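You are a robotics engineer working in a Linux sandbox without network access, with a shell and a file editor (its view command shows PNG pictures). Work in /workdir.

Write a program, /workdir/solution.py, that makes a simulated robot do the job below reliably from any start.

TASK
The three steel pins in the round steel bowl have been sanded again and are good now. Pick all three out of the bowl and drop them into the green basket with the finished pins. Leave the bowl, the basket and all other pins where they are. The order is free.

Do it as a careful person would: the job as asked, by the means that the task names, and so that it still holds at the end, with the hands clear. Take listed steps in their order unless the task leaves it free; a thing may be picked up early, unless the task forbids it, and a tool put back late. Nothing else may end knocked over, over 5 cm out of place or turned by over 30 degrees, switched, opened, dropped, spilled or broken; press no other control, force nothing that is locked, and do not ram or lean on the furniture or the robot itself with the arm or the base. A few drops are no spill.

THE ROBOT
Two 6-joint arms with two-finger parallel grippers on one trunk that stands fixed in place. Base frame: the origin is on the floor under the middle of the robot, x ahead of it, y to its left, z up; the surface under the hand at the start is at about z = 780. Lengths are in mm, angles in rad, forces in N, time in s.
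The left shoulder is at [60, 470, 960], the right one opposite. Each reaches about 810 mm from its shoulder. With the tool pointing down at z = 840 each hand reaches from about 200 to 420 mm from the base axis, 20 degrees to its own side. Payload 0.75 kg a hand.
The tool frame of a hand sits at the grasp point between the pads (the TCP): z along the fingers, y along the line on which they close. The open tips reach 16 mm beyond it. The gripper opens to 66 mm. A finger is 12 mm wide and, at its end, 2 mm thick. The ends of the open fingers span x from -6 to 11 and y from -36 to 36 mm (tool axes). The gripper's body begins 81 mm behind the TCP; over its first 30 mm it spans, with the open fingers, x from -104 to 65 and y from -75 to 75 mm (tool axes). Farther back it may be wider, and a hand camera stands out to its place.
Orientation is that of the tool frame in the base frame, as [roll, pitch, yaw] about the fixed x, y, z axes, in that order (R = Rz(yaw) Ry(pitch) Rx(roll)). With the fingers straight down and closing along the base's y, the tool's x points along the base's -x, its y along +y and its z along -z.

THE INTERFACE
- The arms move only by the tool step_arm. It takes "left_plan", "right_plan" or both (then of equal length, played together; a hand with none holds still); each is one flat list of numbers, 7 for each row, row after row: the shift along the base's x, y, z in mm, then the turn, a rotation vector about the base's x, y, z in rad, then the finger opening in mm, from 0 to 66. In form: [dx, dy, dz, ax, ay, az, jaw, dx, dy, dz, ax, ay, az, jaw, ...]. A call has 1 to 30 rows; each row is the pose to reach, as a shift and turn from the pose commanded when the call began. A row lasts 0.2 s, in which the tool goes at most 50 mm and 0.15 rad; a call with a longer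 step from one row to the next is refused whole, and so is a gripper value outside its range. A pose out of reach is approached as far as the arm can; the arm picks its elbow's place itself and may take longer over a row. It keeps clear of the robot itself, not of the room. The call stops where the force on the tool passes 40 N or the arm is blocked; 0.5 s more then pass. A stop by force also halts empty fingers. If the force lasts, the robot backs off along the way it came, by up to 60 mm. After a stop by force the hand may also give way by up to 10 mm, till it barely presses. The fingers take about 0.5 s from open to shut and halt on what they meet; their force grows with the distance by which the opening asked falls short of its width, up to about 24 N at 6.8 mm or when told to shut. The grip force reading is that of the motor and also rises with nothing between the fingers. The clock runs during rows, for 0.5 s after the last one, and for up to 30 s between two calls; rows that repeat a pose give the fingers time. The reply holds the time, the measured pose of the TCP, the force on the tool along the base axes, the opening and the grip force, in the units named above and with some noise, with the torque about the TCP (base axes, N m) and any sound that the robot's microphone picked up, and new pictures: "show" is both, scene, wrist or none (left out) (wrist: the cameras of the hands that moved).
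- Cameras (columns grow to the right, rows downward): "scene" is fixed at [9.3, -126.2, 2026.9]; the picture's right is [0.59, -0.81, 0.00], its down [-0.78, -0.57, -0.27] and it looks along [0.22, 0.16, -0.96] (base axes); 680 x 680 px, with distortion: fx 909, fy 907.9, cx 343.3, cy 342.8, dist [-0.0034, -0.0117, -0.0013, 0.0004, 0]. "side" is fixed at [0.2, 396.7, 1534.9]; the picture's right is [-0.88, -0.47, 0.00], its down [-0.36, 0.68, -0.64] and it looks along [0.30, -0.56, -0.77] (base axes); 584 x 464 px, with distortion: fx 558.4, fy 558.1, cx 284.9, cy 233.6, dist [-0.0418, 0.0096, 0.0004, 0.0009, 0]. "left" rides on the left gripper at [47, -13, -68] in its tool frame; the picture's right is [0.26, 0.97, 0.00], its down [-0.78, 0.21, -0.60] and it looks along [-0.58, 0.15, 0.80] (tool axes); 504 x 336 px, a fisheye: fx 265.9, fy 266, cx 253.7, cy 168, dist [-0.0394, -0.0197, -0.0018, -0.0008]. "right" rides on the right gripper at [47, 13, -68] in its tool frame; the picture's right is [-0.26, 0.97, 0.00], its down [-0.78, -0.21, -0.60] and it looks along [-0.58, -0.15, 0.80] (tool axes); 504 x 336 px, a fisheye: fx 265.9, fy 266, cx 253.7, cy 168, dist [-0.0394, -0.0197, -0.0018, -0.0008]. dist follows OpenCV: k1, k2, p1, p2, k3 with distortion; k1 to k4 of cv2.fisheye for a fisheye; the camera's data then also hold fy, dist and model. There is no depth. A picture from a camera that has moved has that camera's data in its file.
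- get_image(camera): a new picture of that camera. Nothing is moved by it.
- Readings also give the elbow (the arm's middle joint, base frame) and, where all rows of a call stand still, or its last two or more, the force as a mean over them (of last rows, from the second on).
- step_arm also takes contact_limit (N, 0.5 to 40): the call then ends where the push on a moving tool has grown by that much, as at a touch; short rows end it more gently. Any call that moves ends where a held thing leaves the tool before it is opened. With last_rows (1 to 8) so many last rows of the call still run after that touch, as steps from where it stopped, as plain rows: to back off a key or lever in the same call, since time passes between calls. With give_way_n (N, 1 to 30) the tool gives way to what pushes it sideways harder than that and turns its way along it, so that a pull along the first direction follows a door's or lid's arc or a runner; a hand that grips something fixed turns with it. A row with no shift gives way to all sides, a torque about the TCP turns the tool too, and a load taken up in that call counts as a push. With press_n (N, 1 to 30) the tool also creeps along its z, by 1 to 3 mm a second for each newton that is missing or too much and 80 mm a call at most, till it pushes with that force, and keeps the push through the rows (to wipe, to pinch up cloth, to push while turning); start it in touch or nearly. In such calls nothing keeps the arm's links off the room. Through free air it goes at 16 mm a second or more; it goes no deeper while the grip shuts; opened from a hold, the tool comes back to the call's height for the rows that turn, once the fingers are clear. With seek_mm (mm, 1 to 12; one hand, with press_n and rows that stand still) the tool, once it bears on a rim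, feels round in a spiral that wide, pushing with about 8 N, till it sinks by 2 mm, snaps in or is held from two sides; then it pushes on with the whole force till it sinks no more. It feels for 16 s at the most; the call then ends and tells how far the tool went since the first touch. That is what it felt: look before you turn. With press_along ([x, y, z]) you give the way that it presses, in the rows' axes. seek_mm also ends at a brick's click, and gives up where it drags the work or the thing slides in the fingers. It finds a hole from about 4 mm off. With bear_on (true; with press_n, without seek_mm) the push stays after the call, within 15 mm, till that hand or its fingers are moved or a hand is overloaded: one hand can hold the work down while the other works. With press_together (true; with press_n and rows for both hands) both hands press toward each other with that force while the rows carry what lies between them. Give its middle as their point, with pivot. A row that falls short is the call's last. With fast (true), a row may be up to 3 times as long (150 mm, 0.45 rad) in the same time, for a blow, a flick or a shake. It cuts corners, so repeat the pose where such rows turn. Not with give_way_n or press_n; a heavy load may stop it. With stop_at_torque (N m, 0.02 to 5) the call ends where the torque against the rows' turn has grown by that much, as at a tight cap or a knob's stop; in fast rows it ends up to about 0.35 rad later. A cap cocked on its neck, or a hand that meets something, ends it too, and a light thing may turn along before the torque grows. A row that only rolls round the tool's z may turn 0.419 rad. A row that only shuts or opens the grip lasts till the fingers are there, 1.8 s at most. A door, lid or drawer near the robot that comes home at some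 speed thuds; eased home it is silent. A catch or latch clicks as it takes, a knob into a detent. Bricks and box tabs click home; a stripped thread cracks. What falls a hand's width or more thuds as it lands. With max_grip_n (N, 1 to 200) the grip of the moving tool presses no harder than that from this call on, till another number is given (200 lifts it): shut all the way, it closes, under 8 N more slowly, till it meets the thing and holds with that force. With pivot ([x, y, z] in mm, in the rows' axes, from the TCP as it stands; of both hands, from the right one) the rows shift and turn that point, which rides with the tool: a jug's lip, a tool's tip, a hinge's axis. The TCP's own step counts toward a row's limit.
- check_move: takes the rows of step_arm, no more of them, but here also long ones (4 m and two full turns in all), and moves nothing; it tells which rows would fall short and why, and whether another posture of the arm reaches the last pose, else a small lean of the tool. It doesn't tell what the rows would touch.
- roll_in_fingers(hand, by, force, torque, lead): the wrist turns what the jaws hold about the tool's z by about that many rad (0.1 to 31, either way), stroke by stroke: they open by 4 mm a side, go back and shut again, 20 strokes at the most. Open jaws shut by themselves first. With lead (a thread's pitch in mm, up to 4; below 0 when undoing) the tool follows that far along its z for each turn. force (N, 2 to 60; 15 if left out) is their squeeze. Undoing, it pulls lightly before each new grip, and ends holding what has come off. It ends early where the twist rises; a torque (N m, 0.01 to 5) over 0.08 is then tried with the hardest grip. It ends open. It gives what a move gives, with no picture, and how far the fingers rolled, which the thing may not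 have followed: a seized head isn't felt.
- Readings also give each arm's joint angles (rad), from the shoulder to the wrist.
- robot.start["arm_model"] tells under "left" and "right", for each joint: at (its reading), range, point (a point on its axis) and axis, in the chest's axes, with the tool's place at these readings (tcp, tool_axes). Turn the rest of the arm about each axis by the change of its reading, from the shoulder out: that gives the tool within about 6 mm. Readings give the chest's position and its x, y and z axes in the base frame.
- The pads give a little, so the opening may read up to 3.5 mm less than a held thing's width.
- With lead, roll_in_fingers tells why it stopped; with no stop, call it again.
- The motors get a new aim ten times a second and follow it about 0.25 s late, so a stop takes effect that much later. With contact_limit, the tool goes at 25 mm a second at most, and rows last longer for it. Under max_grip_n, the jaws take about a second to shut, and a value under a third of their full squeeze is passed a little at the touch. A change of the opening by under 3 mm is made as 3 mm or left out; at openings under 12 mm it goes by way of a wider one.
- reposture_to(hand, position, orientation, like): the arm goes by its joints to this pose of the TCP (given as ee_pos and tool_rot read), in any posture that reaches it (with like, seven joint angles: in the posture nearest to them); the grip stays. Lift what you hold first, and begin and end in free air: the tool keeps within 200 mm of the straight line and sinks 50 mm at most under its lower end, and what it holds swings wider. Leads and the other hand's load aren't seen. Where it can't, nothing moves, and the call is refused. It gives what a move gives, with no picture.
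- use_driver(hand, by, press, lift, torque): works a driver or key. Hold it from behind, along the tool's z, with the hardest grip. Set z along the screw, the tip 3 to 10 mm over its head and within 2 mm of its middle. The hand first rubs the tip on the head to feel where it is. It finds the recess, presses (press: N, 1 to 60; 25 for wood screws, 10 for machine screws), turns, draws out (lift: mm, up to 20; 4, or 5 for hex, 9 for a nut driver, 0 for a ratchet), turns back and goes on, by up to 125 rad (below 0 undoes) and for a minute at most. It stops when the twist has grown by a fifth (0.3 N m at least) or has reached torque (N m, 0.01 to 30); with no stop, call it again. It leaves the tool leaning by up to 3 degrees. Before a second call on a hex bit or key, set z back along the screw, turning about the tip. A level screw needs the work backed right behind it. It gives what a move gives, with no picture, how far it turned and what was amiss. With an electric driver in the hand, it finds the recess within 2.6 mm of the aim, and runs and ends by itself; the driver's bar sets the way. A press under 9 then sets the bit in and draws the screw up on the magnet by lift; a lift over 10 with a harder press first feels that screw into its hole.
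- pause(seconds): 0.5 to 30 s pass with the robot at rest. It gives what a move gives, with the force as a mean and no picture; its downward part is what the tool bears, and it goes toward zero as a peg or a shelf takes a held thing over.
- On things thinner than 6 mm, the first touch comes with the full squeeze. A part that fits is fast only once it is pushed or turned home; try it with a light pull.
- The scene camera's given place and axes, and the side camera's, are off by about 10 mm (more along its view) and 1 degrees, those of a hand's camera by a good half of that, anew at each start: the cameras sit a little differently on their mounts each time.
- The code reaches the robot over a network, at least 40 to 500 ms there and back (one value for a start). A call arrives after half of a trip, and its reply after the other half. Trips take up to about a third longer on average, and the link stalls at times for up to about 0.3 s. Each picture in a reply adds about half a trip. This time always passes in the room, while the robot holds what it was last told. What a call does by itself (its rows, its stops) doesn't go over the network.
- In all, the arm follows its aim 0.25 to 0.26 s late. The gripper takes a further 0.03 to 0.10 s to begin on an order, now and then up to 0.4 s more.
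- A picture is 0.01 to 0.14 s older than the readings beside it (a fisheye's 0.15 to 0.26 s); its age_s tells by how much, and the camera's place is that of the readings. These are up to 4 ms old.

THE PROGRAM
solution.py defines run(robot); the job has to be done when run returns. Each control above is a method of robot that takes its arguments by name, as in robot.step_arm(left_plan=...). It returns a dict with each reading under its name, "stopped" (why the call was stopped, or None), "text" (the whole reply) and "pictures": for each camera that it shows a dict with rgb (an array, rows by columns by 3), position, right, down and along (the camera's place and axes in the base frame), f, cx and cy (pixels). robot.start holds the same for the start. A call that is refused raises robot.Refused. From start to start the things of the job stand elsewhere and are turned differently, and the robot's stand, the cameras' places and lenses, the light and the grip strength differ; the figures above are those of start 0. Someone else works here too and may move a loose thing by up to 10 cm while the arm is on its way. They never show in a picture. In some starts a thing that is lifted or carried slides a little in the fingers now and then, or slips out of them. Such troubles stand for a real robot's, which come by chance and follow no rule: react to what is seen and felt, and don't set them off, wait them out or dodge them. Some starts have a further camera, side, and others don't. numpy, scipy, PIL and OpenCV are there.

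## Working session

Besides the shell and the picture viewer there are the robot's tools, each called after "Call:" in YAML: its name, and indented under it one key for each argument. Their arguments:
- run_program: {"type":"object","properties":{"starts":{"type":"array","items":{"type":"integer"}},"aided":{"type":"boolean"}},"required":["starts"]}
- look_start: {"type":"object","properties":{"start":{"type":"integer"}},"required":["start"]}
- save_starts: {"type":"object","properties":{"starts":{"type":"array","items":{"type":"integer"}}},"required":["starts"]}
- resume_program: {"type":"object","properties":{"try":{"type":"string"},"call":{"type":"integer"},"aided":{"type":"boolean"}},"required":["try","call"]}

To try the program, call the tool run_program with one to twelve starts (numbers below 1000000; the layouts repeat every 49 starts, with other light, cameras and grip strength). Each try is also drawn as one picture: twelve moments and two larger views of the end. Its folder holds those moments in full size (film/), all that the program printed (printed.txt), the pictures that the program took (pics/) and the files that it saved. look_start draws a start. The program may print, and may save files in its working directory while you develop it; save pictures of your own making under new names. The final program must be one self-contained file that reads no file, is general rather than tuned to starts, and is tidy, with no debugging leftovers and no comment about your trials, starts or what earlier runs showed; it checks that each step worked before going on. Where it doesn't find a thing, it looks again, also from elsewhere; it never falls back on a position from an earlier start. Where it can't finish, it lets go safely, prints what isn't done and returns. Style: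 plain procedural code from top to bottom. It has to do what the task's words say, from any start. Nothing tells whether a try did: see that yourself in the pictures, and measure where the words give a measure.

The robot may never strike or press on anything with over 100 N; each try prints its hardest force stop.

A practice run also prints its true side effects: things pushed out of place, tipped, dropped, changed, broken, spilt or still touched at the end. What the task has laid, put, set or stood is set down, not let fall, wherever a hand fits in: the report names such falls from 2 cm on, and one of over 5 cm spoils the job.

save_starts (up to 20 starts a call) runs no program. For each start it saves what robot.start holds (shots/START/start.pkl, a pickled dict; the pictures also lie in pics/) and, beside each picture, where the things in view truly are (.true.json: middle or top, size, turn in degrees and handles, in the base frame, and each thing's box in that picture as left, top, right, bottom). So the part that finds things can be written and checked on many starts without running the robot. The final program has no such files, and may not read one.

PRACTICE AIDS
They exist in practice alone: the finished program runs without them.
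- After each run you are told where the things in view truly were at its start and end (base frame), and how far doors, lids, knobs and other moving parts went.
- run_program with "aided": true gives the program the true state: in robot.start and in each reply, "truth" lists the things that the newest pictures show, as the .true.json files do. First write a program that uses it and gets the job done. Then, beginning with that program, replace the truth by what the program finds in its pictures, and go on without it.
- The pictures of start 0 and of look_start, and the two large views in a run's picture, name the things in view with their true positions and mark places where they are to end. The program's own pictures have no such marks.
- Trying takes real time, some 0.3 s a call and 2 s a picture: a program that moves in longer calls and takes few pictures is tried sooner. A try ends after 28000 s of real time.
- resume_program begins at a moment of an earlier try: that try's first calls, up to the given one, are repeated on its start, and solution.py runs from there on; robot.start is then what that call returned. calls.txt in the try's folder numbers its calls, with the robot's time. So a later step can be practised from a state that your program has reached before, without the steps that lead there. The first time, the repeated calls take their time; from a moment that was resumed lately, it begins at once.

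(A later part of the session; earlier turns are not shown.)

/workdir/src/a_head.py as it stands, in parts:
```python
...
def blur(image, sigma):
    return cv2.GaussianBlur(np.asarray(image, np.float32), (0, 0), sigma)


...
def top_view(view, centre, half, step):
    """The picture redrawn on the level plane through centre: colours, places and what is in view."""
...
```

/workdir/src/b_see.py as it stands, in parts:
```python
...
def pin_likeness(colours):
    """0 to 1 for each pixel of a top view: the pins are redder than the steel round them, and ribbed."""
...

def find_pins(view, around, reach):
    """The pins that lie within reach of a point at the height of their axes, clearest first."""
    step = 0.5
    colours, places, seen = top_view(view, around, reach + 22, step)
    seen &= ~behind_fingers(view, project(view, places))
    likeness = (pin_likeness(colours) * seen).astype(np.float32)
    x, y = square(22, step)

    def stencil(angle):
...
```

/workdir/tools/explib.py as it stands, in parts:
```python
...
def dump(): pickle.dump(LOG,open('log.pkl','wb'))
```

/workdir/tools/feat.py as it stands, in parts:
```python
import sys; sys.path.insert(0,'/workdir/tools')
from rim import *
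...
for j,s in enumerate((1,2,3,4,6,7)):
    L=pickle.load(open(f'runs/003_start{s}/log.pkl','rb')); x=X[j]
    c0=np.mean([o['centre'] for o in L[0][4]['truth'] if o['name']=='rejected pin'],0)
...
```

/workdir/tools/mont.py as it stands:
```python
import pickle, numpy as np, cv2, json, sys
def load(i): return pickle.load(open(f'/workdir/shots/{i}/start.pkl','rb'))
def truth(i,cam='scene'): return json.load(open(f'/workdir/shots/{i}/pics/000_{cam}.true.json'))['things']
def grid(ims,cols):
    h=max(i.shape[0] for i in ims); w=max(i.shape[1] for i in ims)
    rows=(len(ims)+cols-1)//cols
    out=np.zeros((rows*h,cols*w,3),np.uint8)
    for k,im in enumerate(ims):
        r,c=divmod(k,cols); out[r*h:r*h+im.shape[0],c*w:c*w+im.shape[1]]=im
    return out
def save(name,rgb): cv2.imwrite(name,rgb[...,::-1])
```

Call:
run_program:
  starts: [9,10,11,12,13,14,15,16,17,18,19]

```text
start 9: the program ran to its end; ended at 133 s after 84 calls; force stops 0; side effects: none; picture: runs/007_start9/film.png
truly, at the start (base frame, mm): rejected pin middle [346.0, -102.0, 788.0], turned -82.0 degrees; green basket middle [527.0, 161.0, 817.0], turned 91.0 degrees; rejected pin middle [360.0, -107.0, 788.0], turned 95.0 degrees; rejected pin middle [374.0, -105.0, 788.0], turned -96.0 degrees; rough pin middle [407.0, -257.0, 788.0], turned -153.0 degrees; rough pin middle [402.0, -241.0, 784.0], turned 62.0 degrees; rough pin middle [439.0, -259.0, 795.0], turned -165.0 degrees; rough pin middle [443.0, -268.0, 796.0], turned -170.0 degrees; steel bowl middle [360.0, -105.0, 809.0], turned -90.0 degrees; rough pin middle [453.0, -234.0, 793.0], turned 30.0 degrees; rough pin middle [465.0, -245.0, 800.0], turned -138.0 degrees; rough pin middle [410.0, -269.0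, 784.0], turned -146.0 degrees; rough pin middle [426.0, -254.0, 784.0], turned -32.0 degrees; rough pin middle [431.0, -270.0, 787.0], turned 20.0 degrees; rough pin middle [416.0, -175.0, 784.0], turned -156.0 degrees; rough pin middle [438.0, -236.0, 784.0], turned -9.0 degrees
truly, at the end (base frame, mm): rejected pin middle [422.0, 87.0, 787.0], turned -140.0 degrees; green basket middle [527.0, 161.0, 817.0], turned 91.0 degrees; rejected pin middle [413.0, 104.0, 787.0], turned 49.0 degrees; rejected pin middle [399.0, 121.0, 787.0], turned -121.0 degrees; on-off key middle [339.0, 469.0, 817.0], slid to -0.0 (shut 0.0, open 2.0); tare key middle [332.0, 505.0, 817.0], slid to -0.0 (shut 0.0, open 2.0); sanding sponge middle [355.0, -372.0, 793.0]; parts scale middle [392.0, 537.0, 802.0], turned -80.0 degrees; rough pin middle [421.0, -343.0, 784.0], turned 83.0 degrees; rough pin middle [440.0, -381.0, 784.0], turned 125.0 degrees; rough pin middle [438.0, -365.0, 784.0], turned -47.0 degrees; rough pin middle [443.0, -353.0, 784.0], turned 128.0 degrees; rough pin middle [468.0, -379.0, 784.0], turned 59.0 degrees; rough pin middle [479.0, -435.0, 784.0], turned 35.0 degrees; rough pin middle [465.0, -368.0, 784.0], turned 47.0 degrees; rough pin middle [448.0, -329.0, 784.0], turned -161.0 degrees
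truly, parts that move: on-off key slides from 0 (shut) to 2 (open) mm: -0 at the start, -0 to -0 on the way, -0 at the end; tare key slides from 0 (shut) to 2 (open) mm: -0 at the start, -0 to -0 on the way, -0 at the end

start 10: the program ran to its end; ended at 124 s after 84 calls; force stops 0; side effects: none; picture: runs/007_start10/film.png
truly, at the start (base frame, mm): rejected pin middle [346.0, -102.0, 788.0], turned -82.0 degrees; green basket middle [537.0, 125.0, 817.0], turned 86.0 degrees; rejected pin middle [360.0, -107.0, 788.0], turned 95.0 degrees; rejected pin middle [374.0, -105.0, 788.0], turned -96.0 degrees; steel bowl middle [360.0, -105.0, 809.0], turned -90.0 degrees; finished pin middle [517.0, 92.0, 787.0], turned 90.0 degrees; finished pin middle [532.0, 148.0, 787.0], turned 33.0 degrees; finished pin middle [545.0, 100.0, 787.0], turned 167.0 degrees; rough pin middle [416.0, -175.0, 784.0], turned -156.0 degrees; finished pin middle [554.0, 171.0, 787.0], turned -170.0 degrees; rough pin middle [402.0, -241.0, 784.0], turned 62.0 degrees; rough pin middle [407.0, -257.0, 788.0], turned -153.0 degrees; rough pin middle [452.0, -212.0, 784.0], turned 36.0 degrees; rough pin middle [438.0, -236.0, 784.0], turned -9.0 degrees; rough pin middle [453.0, -234.0, 793.0], turned 30.0 degrees; rough pin middle [426.0, -254.0, 784.0], turned -32.0 degrees
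truly, at the end (base frame, mm): rejected pin middle [408.0, 78.0, 787.0], turned -126.0 degrees; green basket middle [537.0, 125.0, 817.0], turned 86.0 degrees; rejected pin middle [409.0, 99.0, 787.0], turned 55.0 degrees; rejected pin middle [428.0, 79.0, 787.0], turned -127.0 degrees; on-off key middle [339.0, 469.0, 817.0], slid to -0.0 (shut 0.0, open 2.0); tare key middle [332.0, 505.0, 817.0], slid to -0.0 (shut 0.0, open 2.0); sanding sponge middle [355.0, -372.0, 793.0]; parts scale middle [392.0, 537.0, 802.0], turned -80.0 degrees; rough pin middle [440.0, -381.0, 784.0], turned 125.0 degrees; rough pin middle [421.0, -343.0, 784.0], turned 83.0 degrees; rough pin middle [438.0, -365.0, 784.0], turned -47.0 degrees; rough pin middle [443.0, -353.0, 784.0], turned 128.0 degrees; rough pin middle [479.0, -435.0, 784.0], turned 35.0 degrees; rough pin middle [468.0, -380.0, 784.0], turned 59.0 degrees; rough pin middle [465.0, -368.0, 784.0], turned 47.0 degrees; rough pin middle [448.0, -329.0, 784.0], turned -161.0 degrees
truly, parts that move: on-off key slides from 0 (shut) to 2 (open) mm: -0 at the start, -0 to -0 on the way, -0 at the end; tare key slides from 0 (shut) to 2 (open) mm: -0 at the start, -0 to -0 on the way, -0 at the end

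start 11: the program ran to its end; ended at 112 s after 83 calls; force stops 0; side effects: none; picture: runs/007_start11/film.png
truly, at the start (base frame, mm): rejected pin middle [296.0, -52.0, 788.0], turned -82.0 degrees; green basket middle [504.0, 172.0, 817.0], turned -97.0 degrees; rejected pin middle [310.0, -57.0, 788.0], turned 95.0 degrees; rejected pin middle [324.0, -55.0, 788.0], turned -96.0 degrees; steel bowl middle [310.0, -55.0, 809.0], turned -90.0 degrees; rough pin middle [366.0, -125.0, 784.0], turned -156.0 degrees; rough pin middle [352.0, -191.0, 784.0], turned 62.0 degrees; rough pin middle [357.0, -207.0, 788.0], turned -153.0 degrees; rough pin middle [403.0, -184.0, 793.0], turned 30.0 degrees; rough pin middle [389.0, -209.0, 795.0], turned -165.0 degrees; rough pin middle [415.0, -196.0, 800.0], turned -138.0 degrees; rough pin middle [388.0, -186.0, 784.0], turned -9.0 degrees; rough pin middle [402.0, -162.0, 784.0], turned 36.0 degrees; rough pin middle [376.0, -204.0, 784.0], turned -32.0 degrees; rough pin middle [392.0, -218.0, 796.0], turned -170.0 degrees; rough pin middle [360.0, -219.0, 784.0], turned -146.0 degrees
truly, at the end (base frame, mm): rejected pin middle [377.0, 127.0, 787.0], turned -117.0 degrees; green basket middle [504.0, 172.0, 817.0], turned -97.0 degrees; rejected pin middle [418.0, 123.0, 787.0], turned 60.0 degrees; rejected pin middle [396.0, 122.0, 787.0], turned -119.0 degrees; on-off key middle [289.0, 519.0, 817.0], slid to -0.0 (shut 0.0, open 2.0); tare key middle [282.0, 555.0, 817.0], slid to -0.0 (shut 0.0, open 2.0); sanding sponge middle [305.0, -322.0, 793.0]; parts scale middle [342.0, 587.0, 802.0], turned -80.0 degrees; rough pin middle [390.0, -331.0, 784.0], turned 125.0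 degrees; rough pin middle [429.0, -385.0, 784.0], turned 35.0 degrees; rough pin middle [388.0, -315.0, 784.0], turned -47.0 degrees; pink rag middle [358.0, -590.0, 783.0], its own corners [[305.0, -546.0, 781.0], [303.0, -551.0, 783.0], [304.0, -553.0, 784.0], [306.0, -548.0, 787.0]], 27% lying open; rough pin middle [371.0, -293.0, 784.0], turned 83.0 degrees; rough pin middle [418.0, -330.0, 784.0], turned 59.0 degrees; rough pin middle [393.0, -303.0, 784.0], turned 128.0 degrees; rough pin middle [415.0, -318.0, 784.0], turned 47.0 degrees
truly, parts that move: on-off key slides from 0 (shut) to 2 (open) mm: -0 at the start, -0 to -0 on the way, -0 at the end; tare key slides from 0 (shut) to 2 (open) mm: -0 at the start, -0 to -0 on the way, -0 at the end

start 12: the program ran to its end; ended at 132 s after 84 calls; force stops 0; side effects: none; picture: runs/007_start12/film.png
truly, at the start (base frame, mm): rejected pin middle [296.0, -102.0, 788.0], turned -82.0 degrees; green basket middle [495.0, 142.0, 817.0], turned 86.0 degrees; rejected pin middle [310.0, -107.0, 788.0], turned 95.0 degrees; rejected pin middle [324.0, -105.0, 788.0], turned -96.0 degrees; rough pin middle [415.0, -246.0, 800.0], turned -138.0 degrees; rough pin middle [403.0, -234.0, 793.0], turned 30.0 degrees; rough pin middle [389.0, -259.0, 795.0], turned -165.0 degrees; rough pin middle [443.0, -202.0, 797.0], turned 99.0 degrees; rough pin middle [392.0, -268.0, 796.0], turned -170.0 degrees; rough pin middle [428.0, -249.0, 798.0], turned 120.0 degrees; rough pin middle [450.0, -233.0, 799.0], turned -2.0 degrees; rough pin middle [421.0, -258.0, 797.0], turned -93.0 degrees; rough pin middle [412.0, -241.0, 792.0], turned 56.0 degrees; open pin bag middle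 [558.0, -119.0, 881.0]; rough pin middle [439.0, -227.0, 796.0], turned 30.0 degrees; rough pin middle [409.0, -258.0, 793.0], turned -72.0 degrees
truly, at the end (base frame, mm): rejected pin middle [368.0, 91.0, 787.0], turned -120.0 degrees; green basket middle [495.0, 142.0, 817.0], turned 86.0 degrees; rejected pin middle [407.0, 91.0, 787.0], turned 57.0 degrees; rejected pin middle [386.0, 91.0, 787.0], turned -121.0 degrees; on-off key middle [289.0, 469.0, 817.0], slid to -0.0 (shut 0.0, open 2.0); tare key middle [282.0, 505.0, 817.0], slid to -0.0 (shut 0.0, open 2.0); sanding sponge middle [305.0, -372.0, 793.0]; parts scale middle [342.0, 537.0, 802.0], turned -80.0 degrees; rough pin middle [390.0, -381.0, 784.0], turned 125.0 degrees; rough pin middle [388.0, -365.0, 784.0], turned -47.0 degrees; rough pin middle [371.0, -343.0, 784.0], turned 83.0 degrees; rough pin middle [393.0, -353.0, 784.0], turned 128.0 degrees; rough pin middle [429.0, -435.0, 784.0], turned 35.0 degrees; rough pin middle [418.0, -380.0, 784.0], turned 59.0 degrees; rough pin middle [415.0, -368.0, 784.0], turned 47.0 degrees; rough pin middle [412.0, -344.0, 784.0], turned 80.0 degrees
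truly, parts that move: on-off key slides from 0 (shut) to 2 (open) mm: -0 at the start, -0 to -0 on the way, -0 at the end; tare key slides from 0 (shut) to 2 (open) mm: -0 at the start, -0 to -0 on the way, -0 at the end

start 13: the program ran to its end; ended at 113 s after 84 calls; force stops 0; side effects: none; picture: runs/007_start13/film.png
truly, at the start (base frame, mm): rejected pin middle [296.0, -152.0, 788.0], turned -82.0 degrees; green basket middle [480.0, 74.0, 817.0], turned 93.0 degrees; rejected pin middle [310.0, -157.0, 788.0], turned 95.0 degrees; rejected pin middle [324.0, -155.0, 788.0], turned -96.0 degrees; steel bowl middle [310.0, -155.0, 809.0], turned -90.0 degrees; finished pin middle [464.0, 39.0, 787.0], turned 97.0 degrees; finished pin middle [473.0, 96.0, 787.0], turned 40.0 degrees; finished pin middle [491.0, 50.0, 787.0], turned 174.0 degrees; finished pin middle [491.0, 121.0, 787.0], turned -163.0 degrees; rough pin middle [366.0, -225.0, 784.0], turned -156.0 degrees; rough pin middle [352.0, -291.0, 784.0], turned 62.0 degrees; rough pin middle [357.0, -307.0, 788.0], turned -153.0 degrees; rough pin middle [389.0, -309.0, 795.0], turned -165.0 degrees; rough pin middle [403.0, -284.0, 793.0], turned 30.0 degrees; rough pin middle [415.0, -296.0, 800.0], turned -138.0 degrees; rough pin middle [392.0, -318.0, 796.0], turned -170.0 degrees
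truly, at the end (base frame, mm): rejected pin middle [361.0, 4.0, 787.0], turned -122.0 degrees; green basket middle [480.0, 74.0, 817.0], turned 93.0 degrees; rejected pin middle [361.0, 24.0, 787.0], turned 60.0 degrees; rejected pin middle [379.0, 3.0, 787.0], turned -123.0 degrees; tare key middle [282.0, 455.0, 817.0], slid to -0.0 (shut 0.0, open 2.0); on-off key middle [289.0, 419.0, 817.0], slid to -0.0 (shut 0.0, open 2.0); sanding sponge middle [305.0, -422.0, 793.0]; parts scale middle [342.0, 487.0, 802.0], turned -80.0 degrees; rough pin middle [371.0, -393.0, 784.0], turned 83.0 degrees; rough pin middle [388.0, -415.0, 784.0], turned -47.0 degrees; rough pin middle [390.0, -431.0, 784.0], turned 125.0 degrees; rough pin middle [393.0, -403.0, 784.0], turned 128.0 degrees; rough pin middle [398.0, -379.0, 784.0], turned -161.0 degrees; rough pin middle [389.0, -360.0, 784.0], turned -79.0 degrees; rough pin middle [415.0, -418.0, 784.0], turned 47.0 degrees; rough pin middle [377.0, -339.0, 784.0], turned 9.0 degrees
truly, parts that move: tare key slides from 0 (shut) to 2 (open) mm: -0 at the start, -0 to -0 on the way, -0 at the end; on-off key slides from 0 (shut) to 2 (open) mm: -0 at the start, -0 to -0 on the way, -0 at the end

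start 14: the program ran to its end; ended at 136 s after 83 calls; force stops 0; side effects: none; picture: runs/007_start14/film.png
truly, at the start (base frame, mm): rejected pin middle [296.0, -52.0, 788.0], turned -82.0 degrees; green basket middle [497.0, 191.0, 817.0], turned 79.0 degrees; rejected pin middle [310.0, -57.0, 788.0], turned 95.0 degrees; rejected pin middle [324.0, -55.0, 788.0], turned -96.0 degrees; steel bowl middle [310.0, -55.0, 809.0], turned -90.0 degrees; rough pin middle [366.0, -125.0, 784.0], turned -156.0 degrees; rough pin middle [403.0, -184.0, 793.0], turned 30.0 degrees; rough pin middle [352.0, -191.0, 784.0], turned 62.0 degrees; rough pin middle [415.0, -196.0, 800.0], turned -138.0 degrees; rough pin middle [389.0, -209.0, 795.0], turned -165.0 degrees; rough pin middle [357.0, -207.0, 788.0], turned -153.0 degrees; rough pin middle [402.0, -162.0, 784.0], turned 36.0 degrees; rough pin middle [388.0, -186.0, 784.0], turned -9.0 degrees; rough pin middle [443.0, -152.0, 797.0], turned 99.0 degrees; rough pin middle [392.0, -218.0, 796.0], turned -170.0 degrees; rough pin middle [412.0, -191.0, 792.0], turned 56.0 degrees
truly, at the end (base frame, mm): rejected pin middle [367.0, 163.0, 787.0], turned -115.0 degrees; green basket middle [497.0, 191.0, 817.0], turned 79.0 degrees; rejected pin middle [406.0, 158.0, 787.0], turned 62.0 degrees; rejected pin middle [386.0, 160.0, 787.0], turned -117.0 degrees; on-off key middle [289.0, 519.0, 817.0], slid to -0.0 (shut 0.0, open 2.0); tare key middle [282.0, 555.0, 817.0], slid to -0.0 (shut 0.0, open 2.0); sanding sponge middle [305.0, -322.0, 793.0]; parts scale middle [342.0, 587.0, 802.0], turned -80.0 degrees; rough pin middle [390.0, -331.0, 784.0], turned 125.0 degrees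; rough pin middle [429.0, -385.0, 784.0], turned 35.0 degrees; rough pin middle [388.0, -315.0, 784.0], turned -47.0 degrees; pink rag middle [358.0, -590.0, 783.0], its own corners [[305.0, -546.0, 781.0], [303.0, -551.0, 783.0], [304.0, -553.0, 784.0], [306.0, -548.0, 787.0]], 27% lying open; rough pin middle [371.0, -293.0, 784.0], turned 83.0 degrees; rough pin middle [418.0, -330.0, 784.0], turned 59.0 degrees; rough pin middle [393.0, -303.0, 784.0], turned 128.0 degrees; rough pin middle [415.0, -318.0, 784.0], turned 47.0 degrees
truly, parts that move: on-off key slides from 0 (shut) to 2 (open) mm: -0 at the start, -0 to -0 on the way, -0 at the end; tare key slides from 0 (shut) to 2 (open) mm: -0 at the start, -0 to -0 on the way, -0 at the end

start 15: the program ran to its end; ended at 158 s after 100 calls; force stops 0; side effects: none; picture: runs/007_start15/film.png
truly, at the start (base frame, mm): rejected pin middle [296.0, -102.0, 788.0], turned -82.0 degrees; green basket middle [407.0, 213.0, 817.0], turned 3.0 degrees; rejected pin middle [310.0, -107.0, 788.0], turned 95.0 degrees; rejected pin middle [324.0, -105.0, 788.0], turned -96.0 degrees; rough pin middle [415.0, -246.0, 800.0], turned -138.0 degrees; rough pin middle [389.0, -259.0, 795.0], turned -165.0 degrees; rough pin middle [392.0, -268.0, 796.0], turned -170.0 degrees; rough pin middle [403.0, -234.0, 793.0], turned 30.0 degrees; rough pin middle [357.0, -257.0, 788.0], turned -153.0 degrees; rough pin middle [409.0, -258.0, 793.0], turned -72.0 degrees; rough pin middle [421.0, -258.0, 797.0], turned -93.0 degrees; rough pin middle [428.0, -249.0, 798.0], turned 120.0 degrees; rough pin middle [412.0, -241.0, 792.0], turned 56.0 degrees; rough pin middle [352.0,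 -241.0, 784.0], turned 62.0 degrees; rough pin middle [393.0, -263.0, 789.0], turned 113.0 degrees; rough pin middle [450.0, -233.0, 799.0], turned -2.0 degrees
truly, at the end (base frame, mm): rejected pin middle [361.0, 84.0, 787.0], turned -122.0 degrees; green basket middle [407.0, 213.0, 817.0], turned 3.0 degrees; rejected pin middle [339.0, 110.0, 787.0], turned 49.0 degrees; rejected pin middle [373.0, 84.0, 787.0], turned -128.0 degrees; on-off key middle [289.0, 469.0, 817.0], slid to -0.0 (shut 0.0, open 2.0); tare key middle [282.0, 505.0, 817.0], slid to -0.0 (shut 0.0, open 2.0); sanding sponge middle [305.0, -372.0, 793.0]; parts scale middle [342.0, 537.0, 802.0], turned -80.0 degrees; rough pin middle [390.0, -381.0, 784.0], turned 125.0 degrees; rough pin middle [371.0, -343.0, 784.0], turned 83.0 degrees; rough pin middle [388.0, -365.0, 784.0], turned -47.0 degrees; rough pin middle [393.0, -353.0, 784.0], turned 128.0 degrees; rough pin middle [429.0, -435.0, 784.0], turned 35.0 degrees; rough pin middle [418.0, -380.0, 784.0], turned 59.0 degrees; rough pin middle [415.0, -368.0, 784.0], turned 47.0 degrees; rough pin middle [412.0, -344.0, 784.0], turned 80.0 degrees
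truly, parts that move: on-off key slides from 0 (shut) to 2 (open) mm: -0 at the start, -0 to -0 on the way, -0 at the end; tare key slides from 0 (shut) to 2 (open) mm: -0 at the start, -0 to -0 on the way, -0 at the end

start 16: the program ran to its end; ended at 108 s after 82 calls; force stops 0; side effects: none; picture: runs/007_start16/film.png
truly, at the start (base frame, mm): rejected pin middle [346.0, -102.0, 788.0], turned -82.0 degrees; green basket middle [547.0, 135.0, 817.0], turned -92.0 degrees; rejected pin middle [360.0, -107.0, 788.0], turned 95.0 degrees; rejected pin middle [374.0, -105.0, 788.0], turned -96.0 degrees; rough pin middle [443.0, -268.0, 796.0], turned -170.0 degrees; rough pin middle [439.0, -259.0, 795.0], turned -165.0 degrees; rough pin middle [465.0, -245.0, 800.0], turned -138.0 degrees; rough pin middle [472.0, -258.0, 797.0], turned -93.0 degrees; rough pin middle [459.0, -258.0, 793.0], turned -72.0 degrees; rough pin middle [478.0, -249.0, 798.0], turned 120.0 degrees; rough pin middle [443.0, -263.0, 789.0], turned 113.0 degrees; rough pin middle [431.0, -270.0, 787.0], turned 20.0 degrees; rough pin middle [453.0, -234.0, 793.0], turned 30.0 degrees; rough pin middle [407.0, -257.0, 788.0], turned -153.0 degrees; rough pin middle [464.0, -293.0, 791.0], turned 60.0 degrees; rough pin middle [462.0, -241.0, 792.0], turned 56.0 degrees
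truly, at the end (base frame, mm): rejected pin middle [422.0, 77.0, 787.0], turned -121.0 degrees; green basket middle [547.0, 135.0, 817.0], turned -92.0 degrees; rejected pin middle [425.0, 99.0, 787.0], turned 57.0 degrees; rejected pin middle [444.0, 77.0, 787.0], turned -124.0 degrees; on-off key middle [339.0, 469.0, 817.0], slid to -0.0 (shut 0.0, open 2.0); tare key middle [332.0, 505.0, 817.0], slid to -0.0 (shut 0.0, open 2.0); sanding sponge middle [355.0, -372.0, 793.0]; parts scale middle [392.0, 537.0, 802.0], turned -80.0 degrees; rough pin middle [421.0, -343.0, 784.0], turned 83.0 degrees; rough pin middle [440.0, -381.0, 784.0], turned 125.0 degrees; rough pin middle [438.0, -365.0, 784.0], turned -47.0 degrees; rough pin middle [443.0, -353.0, 784.0], turned 128.0 degrees; rough pin middle [468.0, -379.0, 784.0], turned 59.0 degrees; rough pin middle [465.0, -368.0, 784.0], turned 47.0 degrees; rough pin middle [479.0, -435.0, 784.0], turned 35.0 degrees; rough pin middle [448.0, -329.0, 784.0], turned -161.0 degrees
truly, parts that move: on-off key slides from 0 (shut) to 2 (open) mm: -0 at the start, -0 to -0 on the way, -0 at the end; tare key slides from 0 (shut) to 2 (open) mm: -0 at the start, -0 to -0 on the way, -0 at the end

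start 17: the program ran to its end; ended at 115 s after 84 calls; force stops 0; side effects: none; picture: runs/007_start17/film.png
truly, at the start (base frame, mm): rejected pin middle [296.0, -152.0, 788.0], turned -82.0 degrees; green basket middle [407.0, 165.0, 817.0], turned -3.0 degrees; rejected pin middle [310.0, -157.0, 788.0], turned 95.0 degrees; rejected pin middle [324.0, -155.0, 788.0], turned -96.0 degrees; steel bowl middle [310.0, -155.0, 809.0], turned -90.0 degrees; finished pin middle [383.0, 157.0, 787.0], turned 77.0 degrees; finished pin middle [374.0, 185.0, 787.0], turned 1.0 degrees; rough pin middle [366.0, -225.0, 784.0], turned -156.0 degrees; finished pin middle [430.0, 170.0, 787.0], turned -56.0 degrees; finished pin middle [453.0, 149.0, 787.0], turned 101.0 degrees; open pin bag middle [558.0, -169.0, 881.0]; rough pin middle [352.0, -291.0, 784.0], turned 62.0 degrees; rough pin middle [403.0, -284.0, 793.0], turned 30.0 degrees; rough pin middle [415.0, -295.0, 800.0], turned -138.0 degrees; rough pin middle [357.0, -307.0, 788.0], turned -153.0 degrees; rough pin middle [402.0, -262.0, 784.0], turned 36.0 degrees
truly, at the end (base frame, mm): rejected pin middle [337.0, 48.0, 787.0], turned -105.0 degrees; green basket middle [407.0, 165.0, 817.0], turned -3.0 degrees; rejected pin middle [386.0, 43.0, 787.0], turned 52.0 degrees; rejected pin middle [372.0, 40.0, 787.0], turned -119.0 degrees; tare key middle [282.0, 455.0, 817.0], slid to -0.0 (shut 0.0, open 2.0); on-off key middle [289.0, 419.0, 817.0], slid to -0.0 (shut 0.0, open 2.0); sanding sponge middle [305.0, -422.0, 793.0]; parts scale middle [342.0, 487.0, 802.0], turned -80.0 degrees; rough pin middle [371.0, -393.0, 784.0], turned 83.0 degrees; rough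 pin middle [388.0, -415.0, 784.0], turned -47.0 degrees; rough pin middle [390.0, -431.0, 784.0], turned 125.0 degrees; rough pin middle [393.0, -403.0, 784.0], turned 128.0 degrees; rough pin middle [398.0, -379.0, 784.0], turned -161.0 degrees; rough pin middle [389.0, -360.0, 784.0], turned -79.0 degrees; rough pin middle [378.0, -339.0, 784.0], turned 9.0 degrees; rough pin middle [415.0, -418.0, 784.0], turned 47.0 degrees
truly, parts that move: tare key slides from 0 (shut) to 2 (open) mm: -0 at the start, -0 to -0 on the way, -0 at the end; on-off key slides from 0 (shut) to 2 (open) mm: -0 at the start, -0 to -0 on the way, -0 at the end

start 18: the program ran to its end; ended at 195 s after 136 calls; force stops 0; side effects: pin was pushed out of place; steel bowl was to be left alone; picture: runs/007_start18/film.png
truly, at the start (base frame, mm): rejected pin middle [296.0, -102.0, 788.0], turned -82.0 degrees; green basket middle [358.0, 193.0, 817.0], turned 15.0 degrees; rejected pin middle [310.0, -107.0, 788.0], turned 95.0 degrees; rejected pin middle [324.0, -105.0, 788.0], turned -96.0 degrees; rough pin middle [415.0, -245.0, 800.0], turned -138.0 degrees; rough pin middle [403.0, -234.0, 793.0], turned 30.0 degrees; rough pin middle [389.0, -259.0, 795.0], turned -165.0 degrees; rough pin middle [393.0, -268.0, 796.0], turned -170.0 degrees; rough pin middle [428.0, -249.0, 798.0], turned 120.0 degrees; rough pin middle [422.0, -258.0, 797.0], turned -93.0 degrees; rough pin middle [443.0, -202.0, 797.0], turned 99.0 degrees; rough pin middle [412.0, -241.0, 792.0], turned 56.0 degrees; rough pin middle [409.0, -258.0, 793.0], turned -72.0 degrees; rough pin middle [450.0, -233.0, 799.0], turned -2.0 degrees; rough pin middle [439.0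, -227.0, 796.0], turned 30.0 degrees; rough pin middle [357.0, -257.0, 788.0], turned -153.0 degrees
truly, at the end (base frame, mm): rejected pin middle [334.0, 61.0, 787.0], turned -119.0 degrees; green basket middle [358.0, 193.0, 817.0], turned 15.0 degrees; rejected pin middle [327.0, 78.0, 787.0], turned 63.0 degrees; rejected pin middle [350.0, 61.0, 787.0], turned -120.0 degrees; on-off key middle [289.0, 469.0, 817.0], slid to -0.0 (shut 0.0, open 2.0); tare key middle [282.0, 505.0, 817.0], slid to -0.0 (shut 0.0, open 2.0); sanding sponge middle [305.0, -372.0, 793.0]; parts scale middle [342.0, 537.0, 802.0], turned -80.0 degrees; rough pin middle [390.0, -381.0, 784.0], turned 125.0 degrees; rough pin middle [371.0, -343.0, 784.0], turned 83.0 degrees; rough pin middle [388.0, -365.0, 784.0], turned -47.0 degrees; rough pin middle [393.0, -353.0, 784.0], turned 128.0 degrees; rough pin middle [429.0, -435.0, 784.0], turned 35.0 degrees; rough pin middle [418.0, -379.0, 784.0], turned 59.0 degrees; rough pin middle [415.0, -368.0, 784.0], turned 47.0 degrees; rough pin middle [412.0, -344.0, 784.0], turned 80.0 degrees
truly, parts that move: on-off key slides from 0 (shut) to 2 (open) mm: -0 at the start, -0 to -0 on the way, -0 at the end; tare key slides from 0 (shut) to 2 (open) mm: -0 at the start, -0 to -0 on the way, -0 at the end

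start 19: the program ran to its end; ended at 116 s after 85 calls; force stops 0; side effects: none; picture: runs/007_start19/film.png
truly, at the start (base frame, mm): rejected pin middle [296.0, -52.0, 788.0], turned -82.0 degrees; green basket middle [472.0, 169.0, 817.0], turned 85.0 degrees; rejected pin middle [310.0, -57.0, 788.0], turned 95.0 degrees; rejected pin middle [324.0, -55.0, 788.0], turned -96.0 degrees; steel bowl middle [310.0, -55.0, 809.0], turned -90.0 degrees; rough pin middle [366.0, -125.0, 784.0], turned -156.0 degrees; finished pin middle [451.0, 137.0, 787.0], turned 89.0 degrees; rough pin middle [352.0, -191.0, 784.0], turned 62.0 degrees; rough pin middle [357.0, -207.0, 788.0], turned -153.0 degrees; finished pin middle [468.0, 192.0, 787.0], turned 32.0 degrees; rough pin middle [403.0, -184.0, 793.0], turned 30.0 degrees; rough pin middle [389.0, -209.0, 795.0], turned -165.0 degrees; rough pin middle [415.0, -196.0, 800.0], turned -138.0 degrees; rough pin middle [402.0, -162.0, 784.0], turned 36.0 degrees; rough pin middle [388.0, -186.0, 784.0], turned -9.0 degrees; rough pin middle [392.0, -218.0, 796.0], turned -170.0 degrees
truly, at the end (base frame, mm): rejected pin middle [389.0, 119.0, 787.0], turned -119.0 degrees; green basket middle [472.0, 169.0, 817.0], turned 85.0 degrees; rejected pin middle [368.0, 119.0, 787.0], turned 63.0 degrees; rejected pin middle [350.0, 123.0, 787.0], turned -116.0 degrees; on-off key middle [289.0, 519.0, 817.0], slid to -0.0 (shut 0.0, open 2.0); tare key middle [282.0, 555.0, 817.0], slid to -0.0 (shut 0.0, open 2.0); sanding sponge middle [305.0, -322.0, 793.0]; parts scale middle [342.0, 587.0, 802.0], turned -80.0 degrees; rough pin middle [390.0, -331.0, 784.0], turned 125.0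 degrees; rough pin middle [429.0, -385.0, 784.0], turned 35.0 degrees; pink rag middle [358.0, -590.0, 783.0], its own corners [[305.0, -546.0, 781.0], [303.0, -551.0, 783.0], [304.0, -553.0, 784.0], [306.0, -548.0, 787.0]], 27% lying open; rough pin middle [388.0, -315.0, 784.0], turned -47.0 degrees; rough pin middle [371.0, -293.0, 784.0], turned 83.0 degrees; rough pin middle [418.0, -330.0, 784.0], turned 59.0 degrees; rough pin middle [393.0, -303.0, 784.0], turned 128.0 degrees; rough pin middle [415.0, -318.0, 784.0], turned 47.0 degrees
truly, parts that move: on-off key slides from 0 (shut) to 2 (open) mm: -0 at the start, -0 to -0 on the way, -0 at the end; tare key slides from 0 (shut) to 2 (open) mm: -0 at the start, -0 to -0 on the way, -0 at the end
```

```bash
cd /workdir && grep -h "!!" runs/007_*/notes.txt | cut -c1-250 | head; for s in 15 18; do echo == $s; grep -E " (pins|lean|shut|lifted|carry|refind) " runs/007_start$s/notes.txt | cut -c1-170; done; grep -E " steer " runs/006_start8/notes.txt | sed -n 5,16p
```

```text
== 15
#15 t23 lean [0.6 1.2 0.2] [310.0 -104.0 834.8] 0.29 237
#17 t26 pins [310.1 -104.1 835.0] (([13.5 0.0], 82.74, 0.91), ([-14.5 3.3], 97.42, 0.87), ([0.0 -3.0], 94.57, 0.72), ([38.0 -3.9], 84.76, 0.42), ([20.5 37.0], 140.33, 0.3
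#20 t32 refind [0.0 -0.0 0.0] 1.13 0.95
#27 t40 shut 5.00 0.83 15.00 3.75
#28 t42 lifted 5.20 19.26
#31 t47 carry True None 5.20
#38 t58 pins [310.4 -103.1 834.5] (([13.5 0.3], 81.60, 0.88), ([-0.5 -2.5], 95.86, 0.83), ([38.0 -4.5], 84.00, 0.33))
#41 t63 refind [0.0 -0.0 0.0] 2.02 0.93
#48 t72 shut 5.20 1.40 15.00 3.75
#49 t74 lifted 5.20 19.57
#52 t78 carry True None 5.20
#59 t89 pins [308.0 -102.6 834.5] (([-4.9 -2.5], 91.71, 0.80), ([38.5 -4.5], 85.16, 0.38), ([28.5 29.5], 132.00, 0.29))
#62 t94 refind [0.0 0.0 0.0] -1.71 0.93
#69 t103 shut 5.20 1.26 18.00 6.90
#70 t105 lifted 5.20 19.81
#73 t110 carry True None 5.20
#80 t121 pins [308.4 -101.8 834.6] (([38.5 0.0], 88.28, 0.39))
#85 t130 pins [317.1 -101.0 834.7] (([27.5 32.5], 134.10, 0.43), ([39.5 1.6], 90.05, 0.39))
#90 t139 pins [325.8 -102.1 834.4] (([40.0 -0.0], 87.81, 0.39), ([29.5 30.4], 131.14, 0.33))
#95 t148 pins [335.9 -100.3 834.7] (([40.0 1.5], 90.00, 0.38), ([28.5 31.5], 132.00, 0.28))
== 18
#15 t22 lean [-1.3 -0.8 -0.9] [309.3 -105.6 834.8] 0.29 263
#17 t25 pins [309.8 -105.6 835.2] (([-14.5 2.5], 98.47, 0.90), ([13.0 -1.3], 82.24, 0.60), ([-0.0 -3.0], 93.71, 0.59), ([-36.0 24.5], 62.86, 0.33), ([46.5 -2.5], 88.40, 0
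#20 t30 refind [0.5 -2.1 0.0] 1.32 0.69
#27 t38 shut 5.00 1.24 15.00 3.75
#28 t40 lifted 5.00 23.09
#31 t44 carry True None 5.00
#38 t54 pins [306.8 -105.2 835.0] (([16.0 -2.2], 81.41, 0.85), ([0.5 -3.0], 96.28, 0.63), ([17.0 -30.0], 31.22, 0.43), ([-36.5 25.0], 65.13, 0.40), ([47.5 2.5], 101.81, 0
#41 t60 refind [1.0 1.0 0.0] -0.26 0.88
#48 t68 shut 5.00 1.40 16.50 4.04
#49 t70 lifted 5.00 19.16
#52 t74 carry True None 5.00
#59 t85 pins [301.2 -105.9 835.2] (([3.0 -3.0], 97.61, 0.74), ([-36.0 25.5], 61.65, 0.41), ([23.5 -24.0], 48.00, 0.39), ([46.0 -1.8], 89.02, 0.37))
#62 t90 refind [0.5 0.5 0.0] -0.15 0.87
#69 t99 shut 5.00 1.46 18.00 6.90
#70 t100 lifted 5.00 20.97
#73 t105 carry True None 5.00
#80 t116 pins [296.9 -105.9 835.0] (([13.5 -32.0], 24.00, 0.44), ([-37.0 25.5], 65.83, 0.37), ([47.5 2.0], 101.82, 0.35))
#83 t121 refind [1.0 -0.5 0.0] -6.00 0.37
#92 t130 shut 0.00 1.59 15.00 -0.04
#93 t132 lifted 0.00 23.04
#95 t135 pins [297.9 -121.6 835.0] (([-36.5 22.5], 65.90, 0.52), ([47.0 -4.8], 88.35, 0.36), ([7.1 -35.0], 5.84, 0.30))
#98 t141 refind [12.9 2.5 0.0] 20.14 0.32
#107 t151 shut 0.00 1.45 15.00 -2.53
#108 t153 lifted 0.00 22.38
#110 t157 pins [308.2 -135.6 835.4] (([-35.5 22.6], 65.80, 0.55), ([10.0 -34.5], 6.77, 0.29), ([48.5 -3.6], 90.00, 0.30))
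#113 t162 refind [11.5 3.0 0.0] 23.23 0.30
#120 t171 shut 0.00 1.03 15.00 -2.47
#121 t172 lifted 0.00 23.35
#123 t176 pins [317.2 -149.8 835.5] (([-34.5 24.5], 60.39, 0.54), ([48.0 -6.7], 85.51, 0.29), ([15.5 -32.5], 18.00, 0.26))
#126 t182 refind [5.0 1.5 0.0] 6.07 0.34
#133 t190 shut 0.00 0.96 15.00 -1.78
#134 t192 lifted 0.00 23.11
#41 t60 steer 6.38 -2.32 37.29
#42 t62 steer 4.26 -0.94 24.98
#43 t63 steer -2.76 1.17 16.89
#44 t64 steer -2.22 0.27 12.70
#45 t65 steer -0.38 1.08 10.92
#46 t66 steer 0.31 0.74 10.13
#47 t67 steer 0.07 -0.71 9.93
#48 t68 steer 0.29 -0.78 9.73
#49 t68 steer 0.51 -0.89 8.93
#50 t69 steer 0.60 -0.88 8.83
#69 t97 steer 5.03 -2.01 37.88
#70 t98 steer 1.34 0.23 27.13
```

View /workdir/runs/007_start18/film.png

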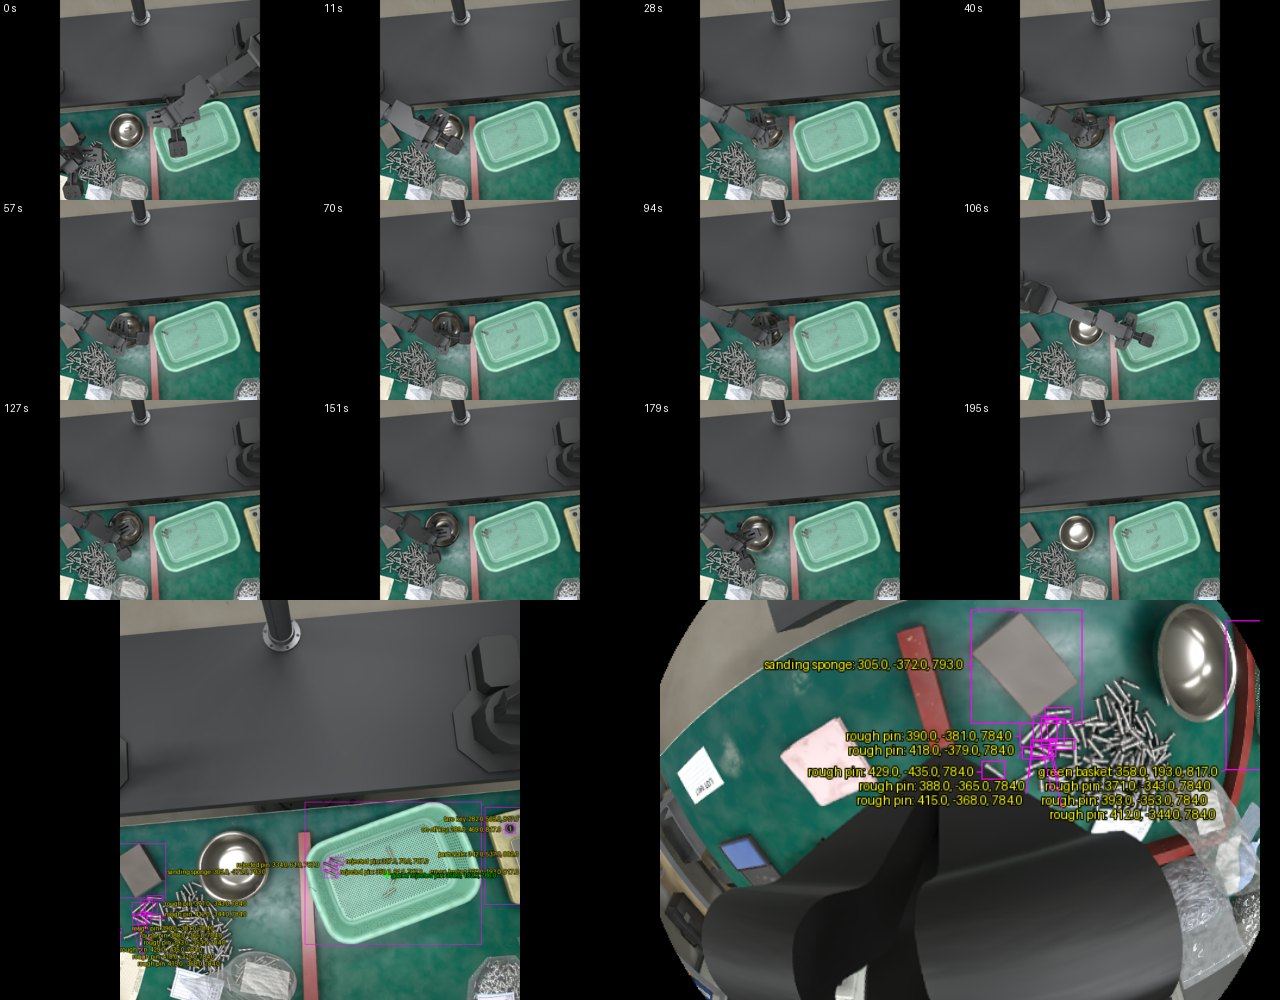

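```bash
cd /workdir && cat > tools/pins1.py <<'E'
import sys,pickle,glob; sys.path.insert(0,'/workdir/tools')
from mont import *
exec(open('/workdir/src/a_head.py').read()); exec(open('/workdir/src/b_see.py').read())
# collect all find_pins calls
data=[]
for d in sorted(glob.glob('/workdir/runs/00[567]_*')):
    L=pickle.load(open(d+'/log.pkl','rb'))
    k=0
    for e in L:
        if e[0]=='fn' and e[1]=='find_pins':
            data.append((d.split('/')[-1],k,e[2],e[3])); k+=1
pickle.dump(data,open('/workdir/tools/pinviews.pkl','wb'))
ims=[]
for name,k,a,out in data:
    if name in('007_start15','007_start18','006_start2','006_start7') and k in (0,4,6,7):
        c,p,s=top_view(a[0],a[1],70,0.5)
        ims.append(c.astype(np.uint8)); l=pin_likeness(c); ims.append(np.repeat((l*255).astype(np.uint8)[...,None],3,2))
save('/workdir/view/a.png',grid(ims,6)); print(len(data))
E
python3 tools/pins1.py
```

```text
156
```

View /workdir/view/a.png

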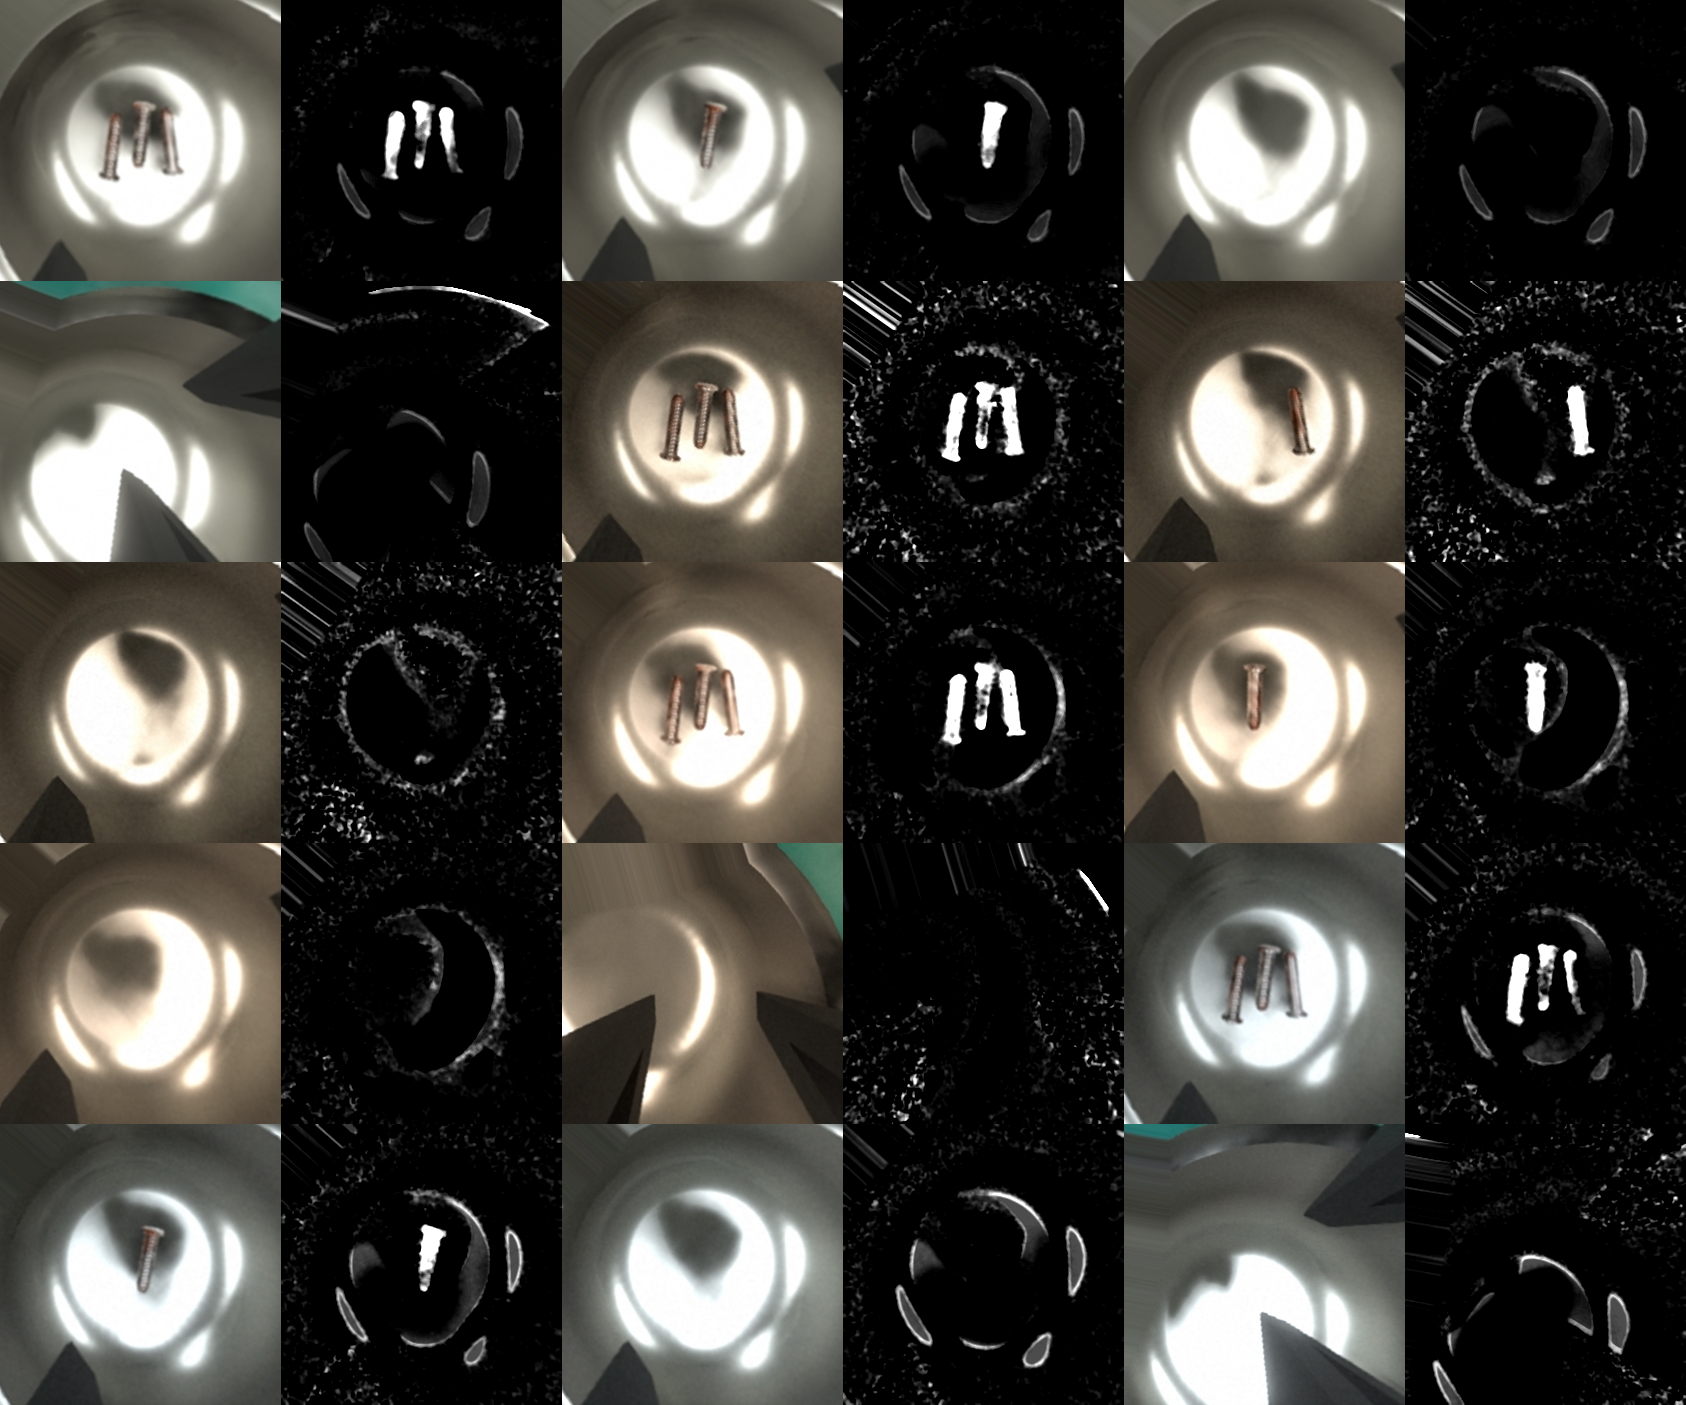

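```bash
cd /workdir && cat > tools/pins2.py <<'E'
import sys,pickle,glob; sys.path.insert(0,'/workdir/tools')
from mont import *
exec(open('/workdir/src/a_head.py').read()); exec(open('/workdir/src/b_see.py').read())
data=pickle.load(open('/workdir/tools/pinviews.pkl','rb'))
white={}
ims=[];rows=[]
for name,k,a,out in data:
    v=a[0]
    c,p,s=top_view(v,a[1],70,0.5)
    if k==0:
        r=np.linalg.norm(p-a[1],axis=-1)
        m=s&(r<60)&(c.max(-1)<225)&(c.min(-1)>45)
        white[name]=np.median(c[m]/c[m][:,1:2],0)
        print(name,white[name].round(3),end='; ')
    w=white[name]
    red,green,blue=np.moveaxis(np.log(blur(c,1.0)/w+25),-1,0)
    rr=red-green-0.5*(green-blue); rg=red-green
    sat=blur(c,1.0).max(-1)>235
    if name in('007_start15','007_start18','006_start2','006_start7','007_start12','007_start10') and k in (0,6):
        ims.append(np.clip(c/w,0,255).astype(np.uint8))
        for q in (rr,rg):
            ims.append(np.repeat(np.clip(60+q*~sat*1500,0,255).astype(np.uint8)[...,None],3,2))
save('/workdir/view/a.png',cv2.resize(grid(ims,6),None,fx=.8,fy=.8,interpolation=cv2.INTER_AREA))
E
python3 tools/pins2.py
```

```text
005_start3 [1.011 1.    0.947]; 006_start0 [1.046 1.    0.879]; 006_start1 [1.026 1.    0.894]; 006_start2 [1.012 1.    0.901]; 006_start4 [0.99  1.    0.967]; 006_start5 [1.011 1.    0.9  ]; 006_start6 [1.033 1.    0.897]; 006_start7 [1.099 1.    0.841]; 006_start8 [1.02  1.    0.916]; 007_start10 [1.058 1.    0.908]; 007_start11 [1.055 1.    0.857]; 007_start12 [1.052 1.    0.9  ]; 007_start13 [1.054 1.    0.906]; 007_start14 [1.048 1.    0.906]; 007_start15 [1.128 1.    0.832]; 007_start16 [1.001 1.    0.958]; 007_start17 [1.064 1.    0.88 ]; 007_start18 [0.96  1.    0.959]; 007_start19 [1.052 1.    0.857]; 007_start9 [1.066 1.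    0.903]; 
```

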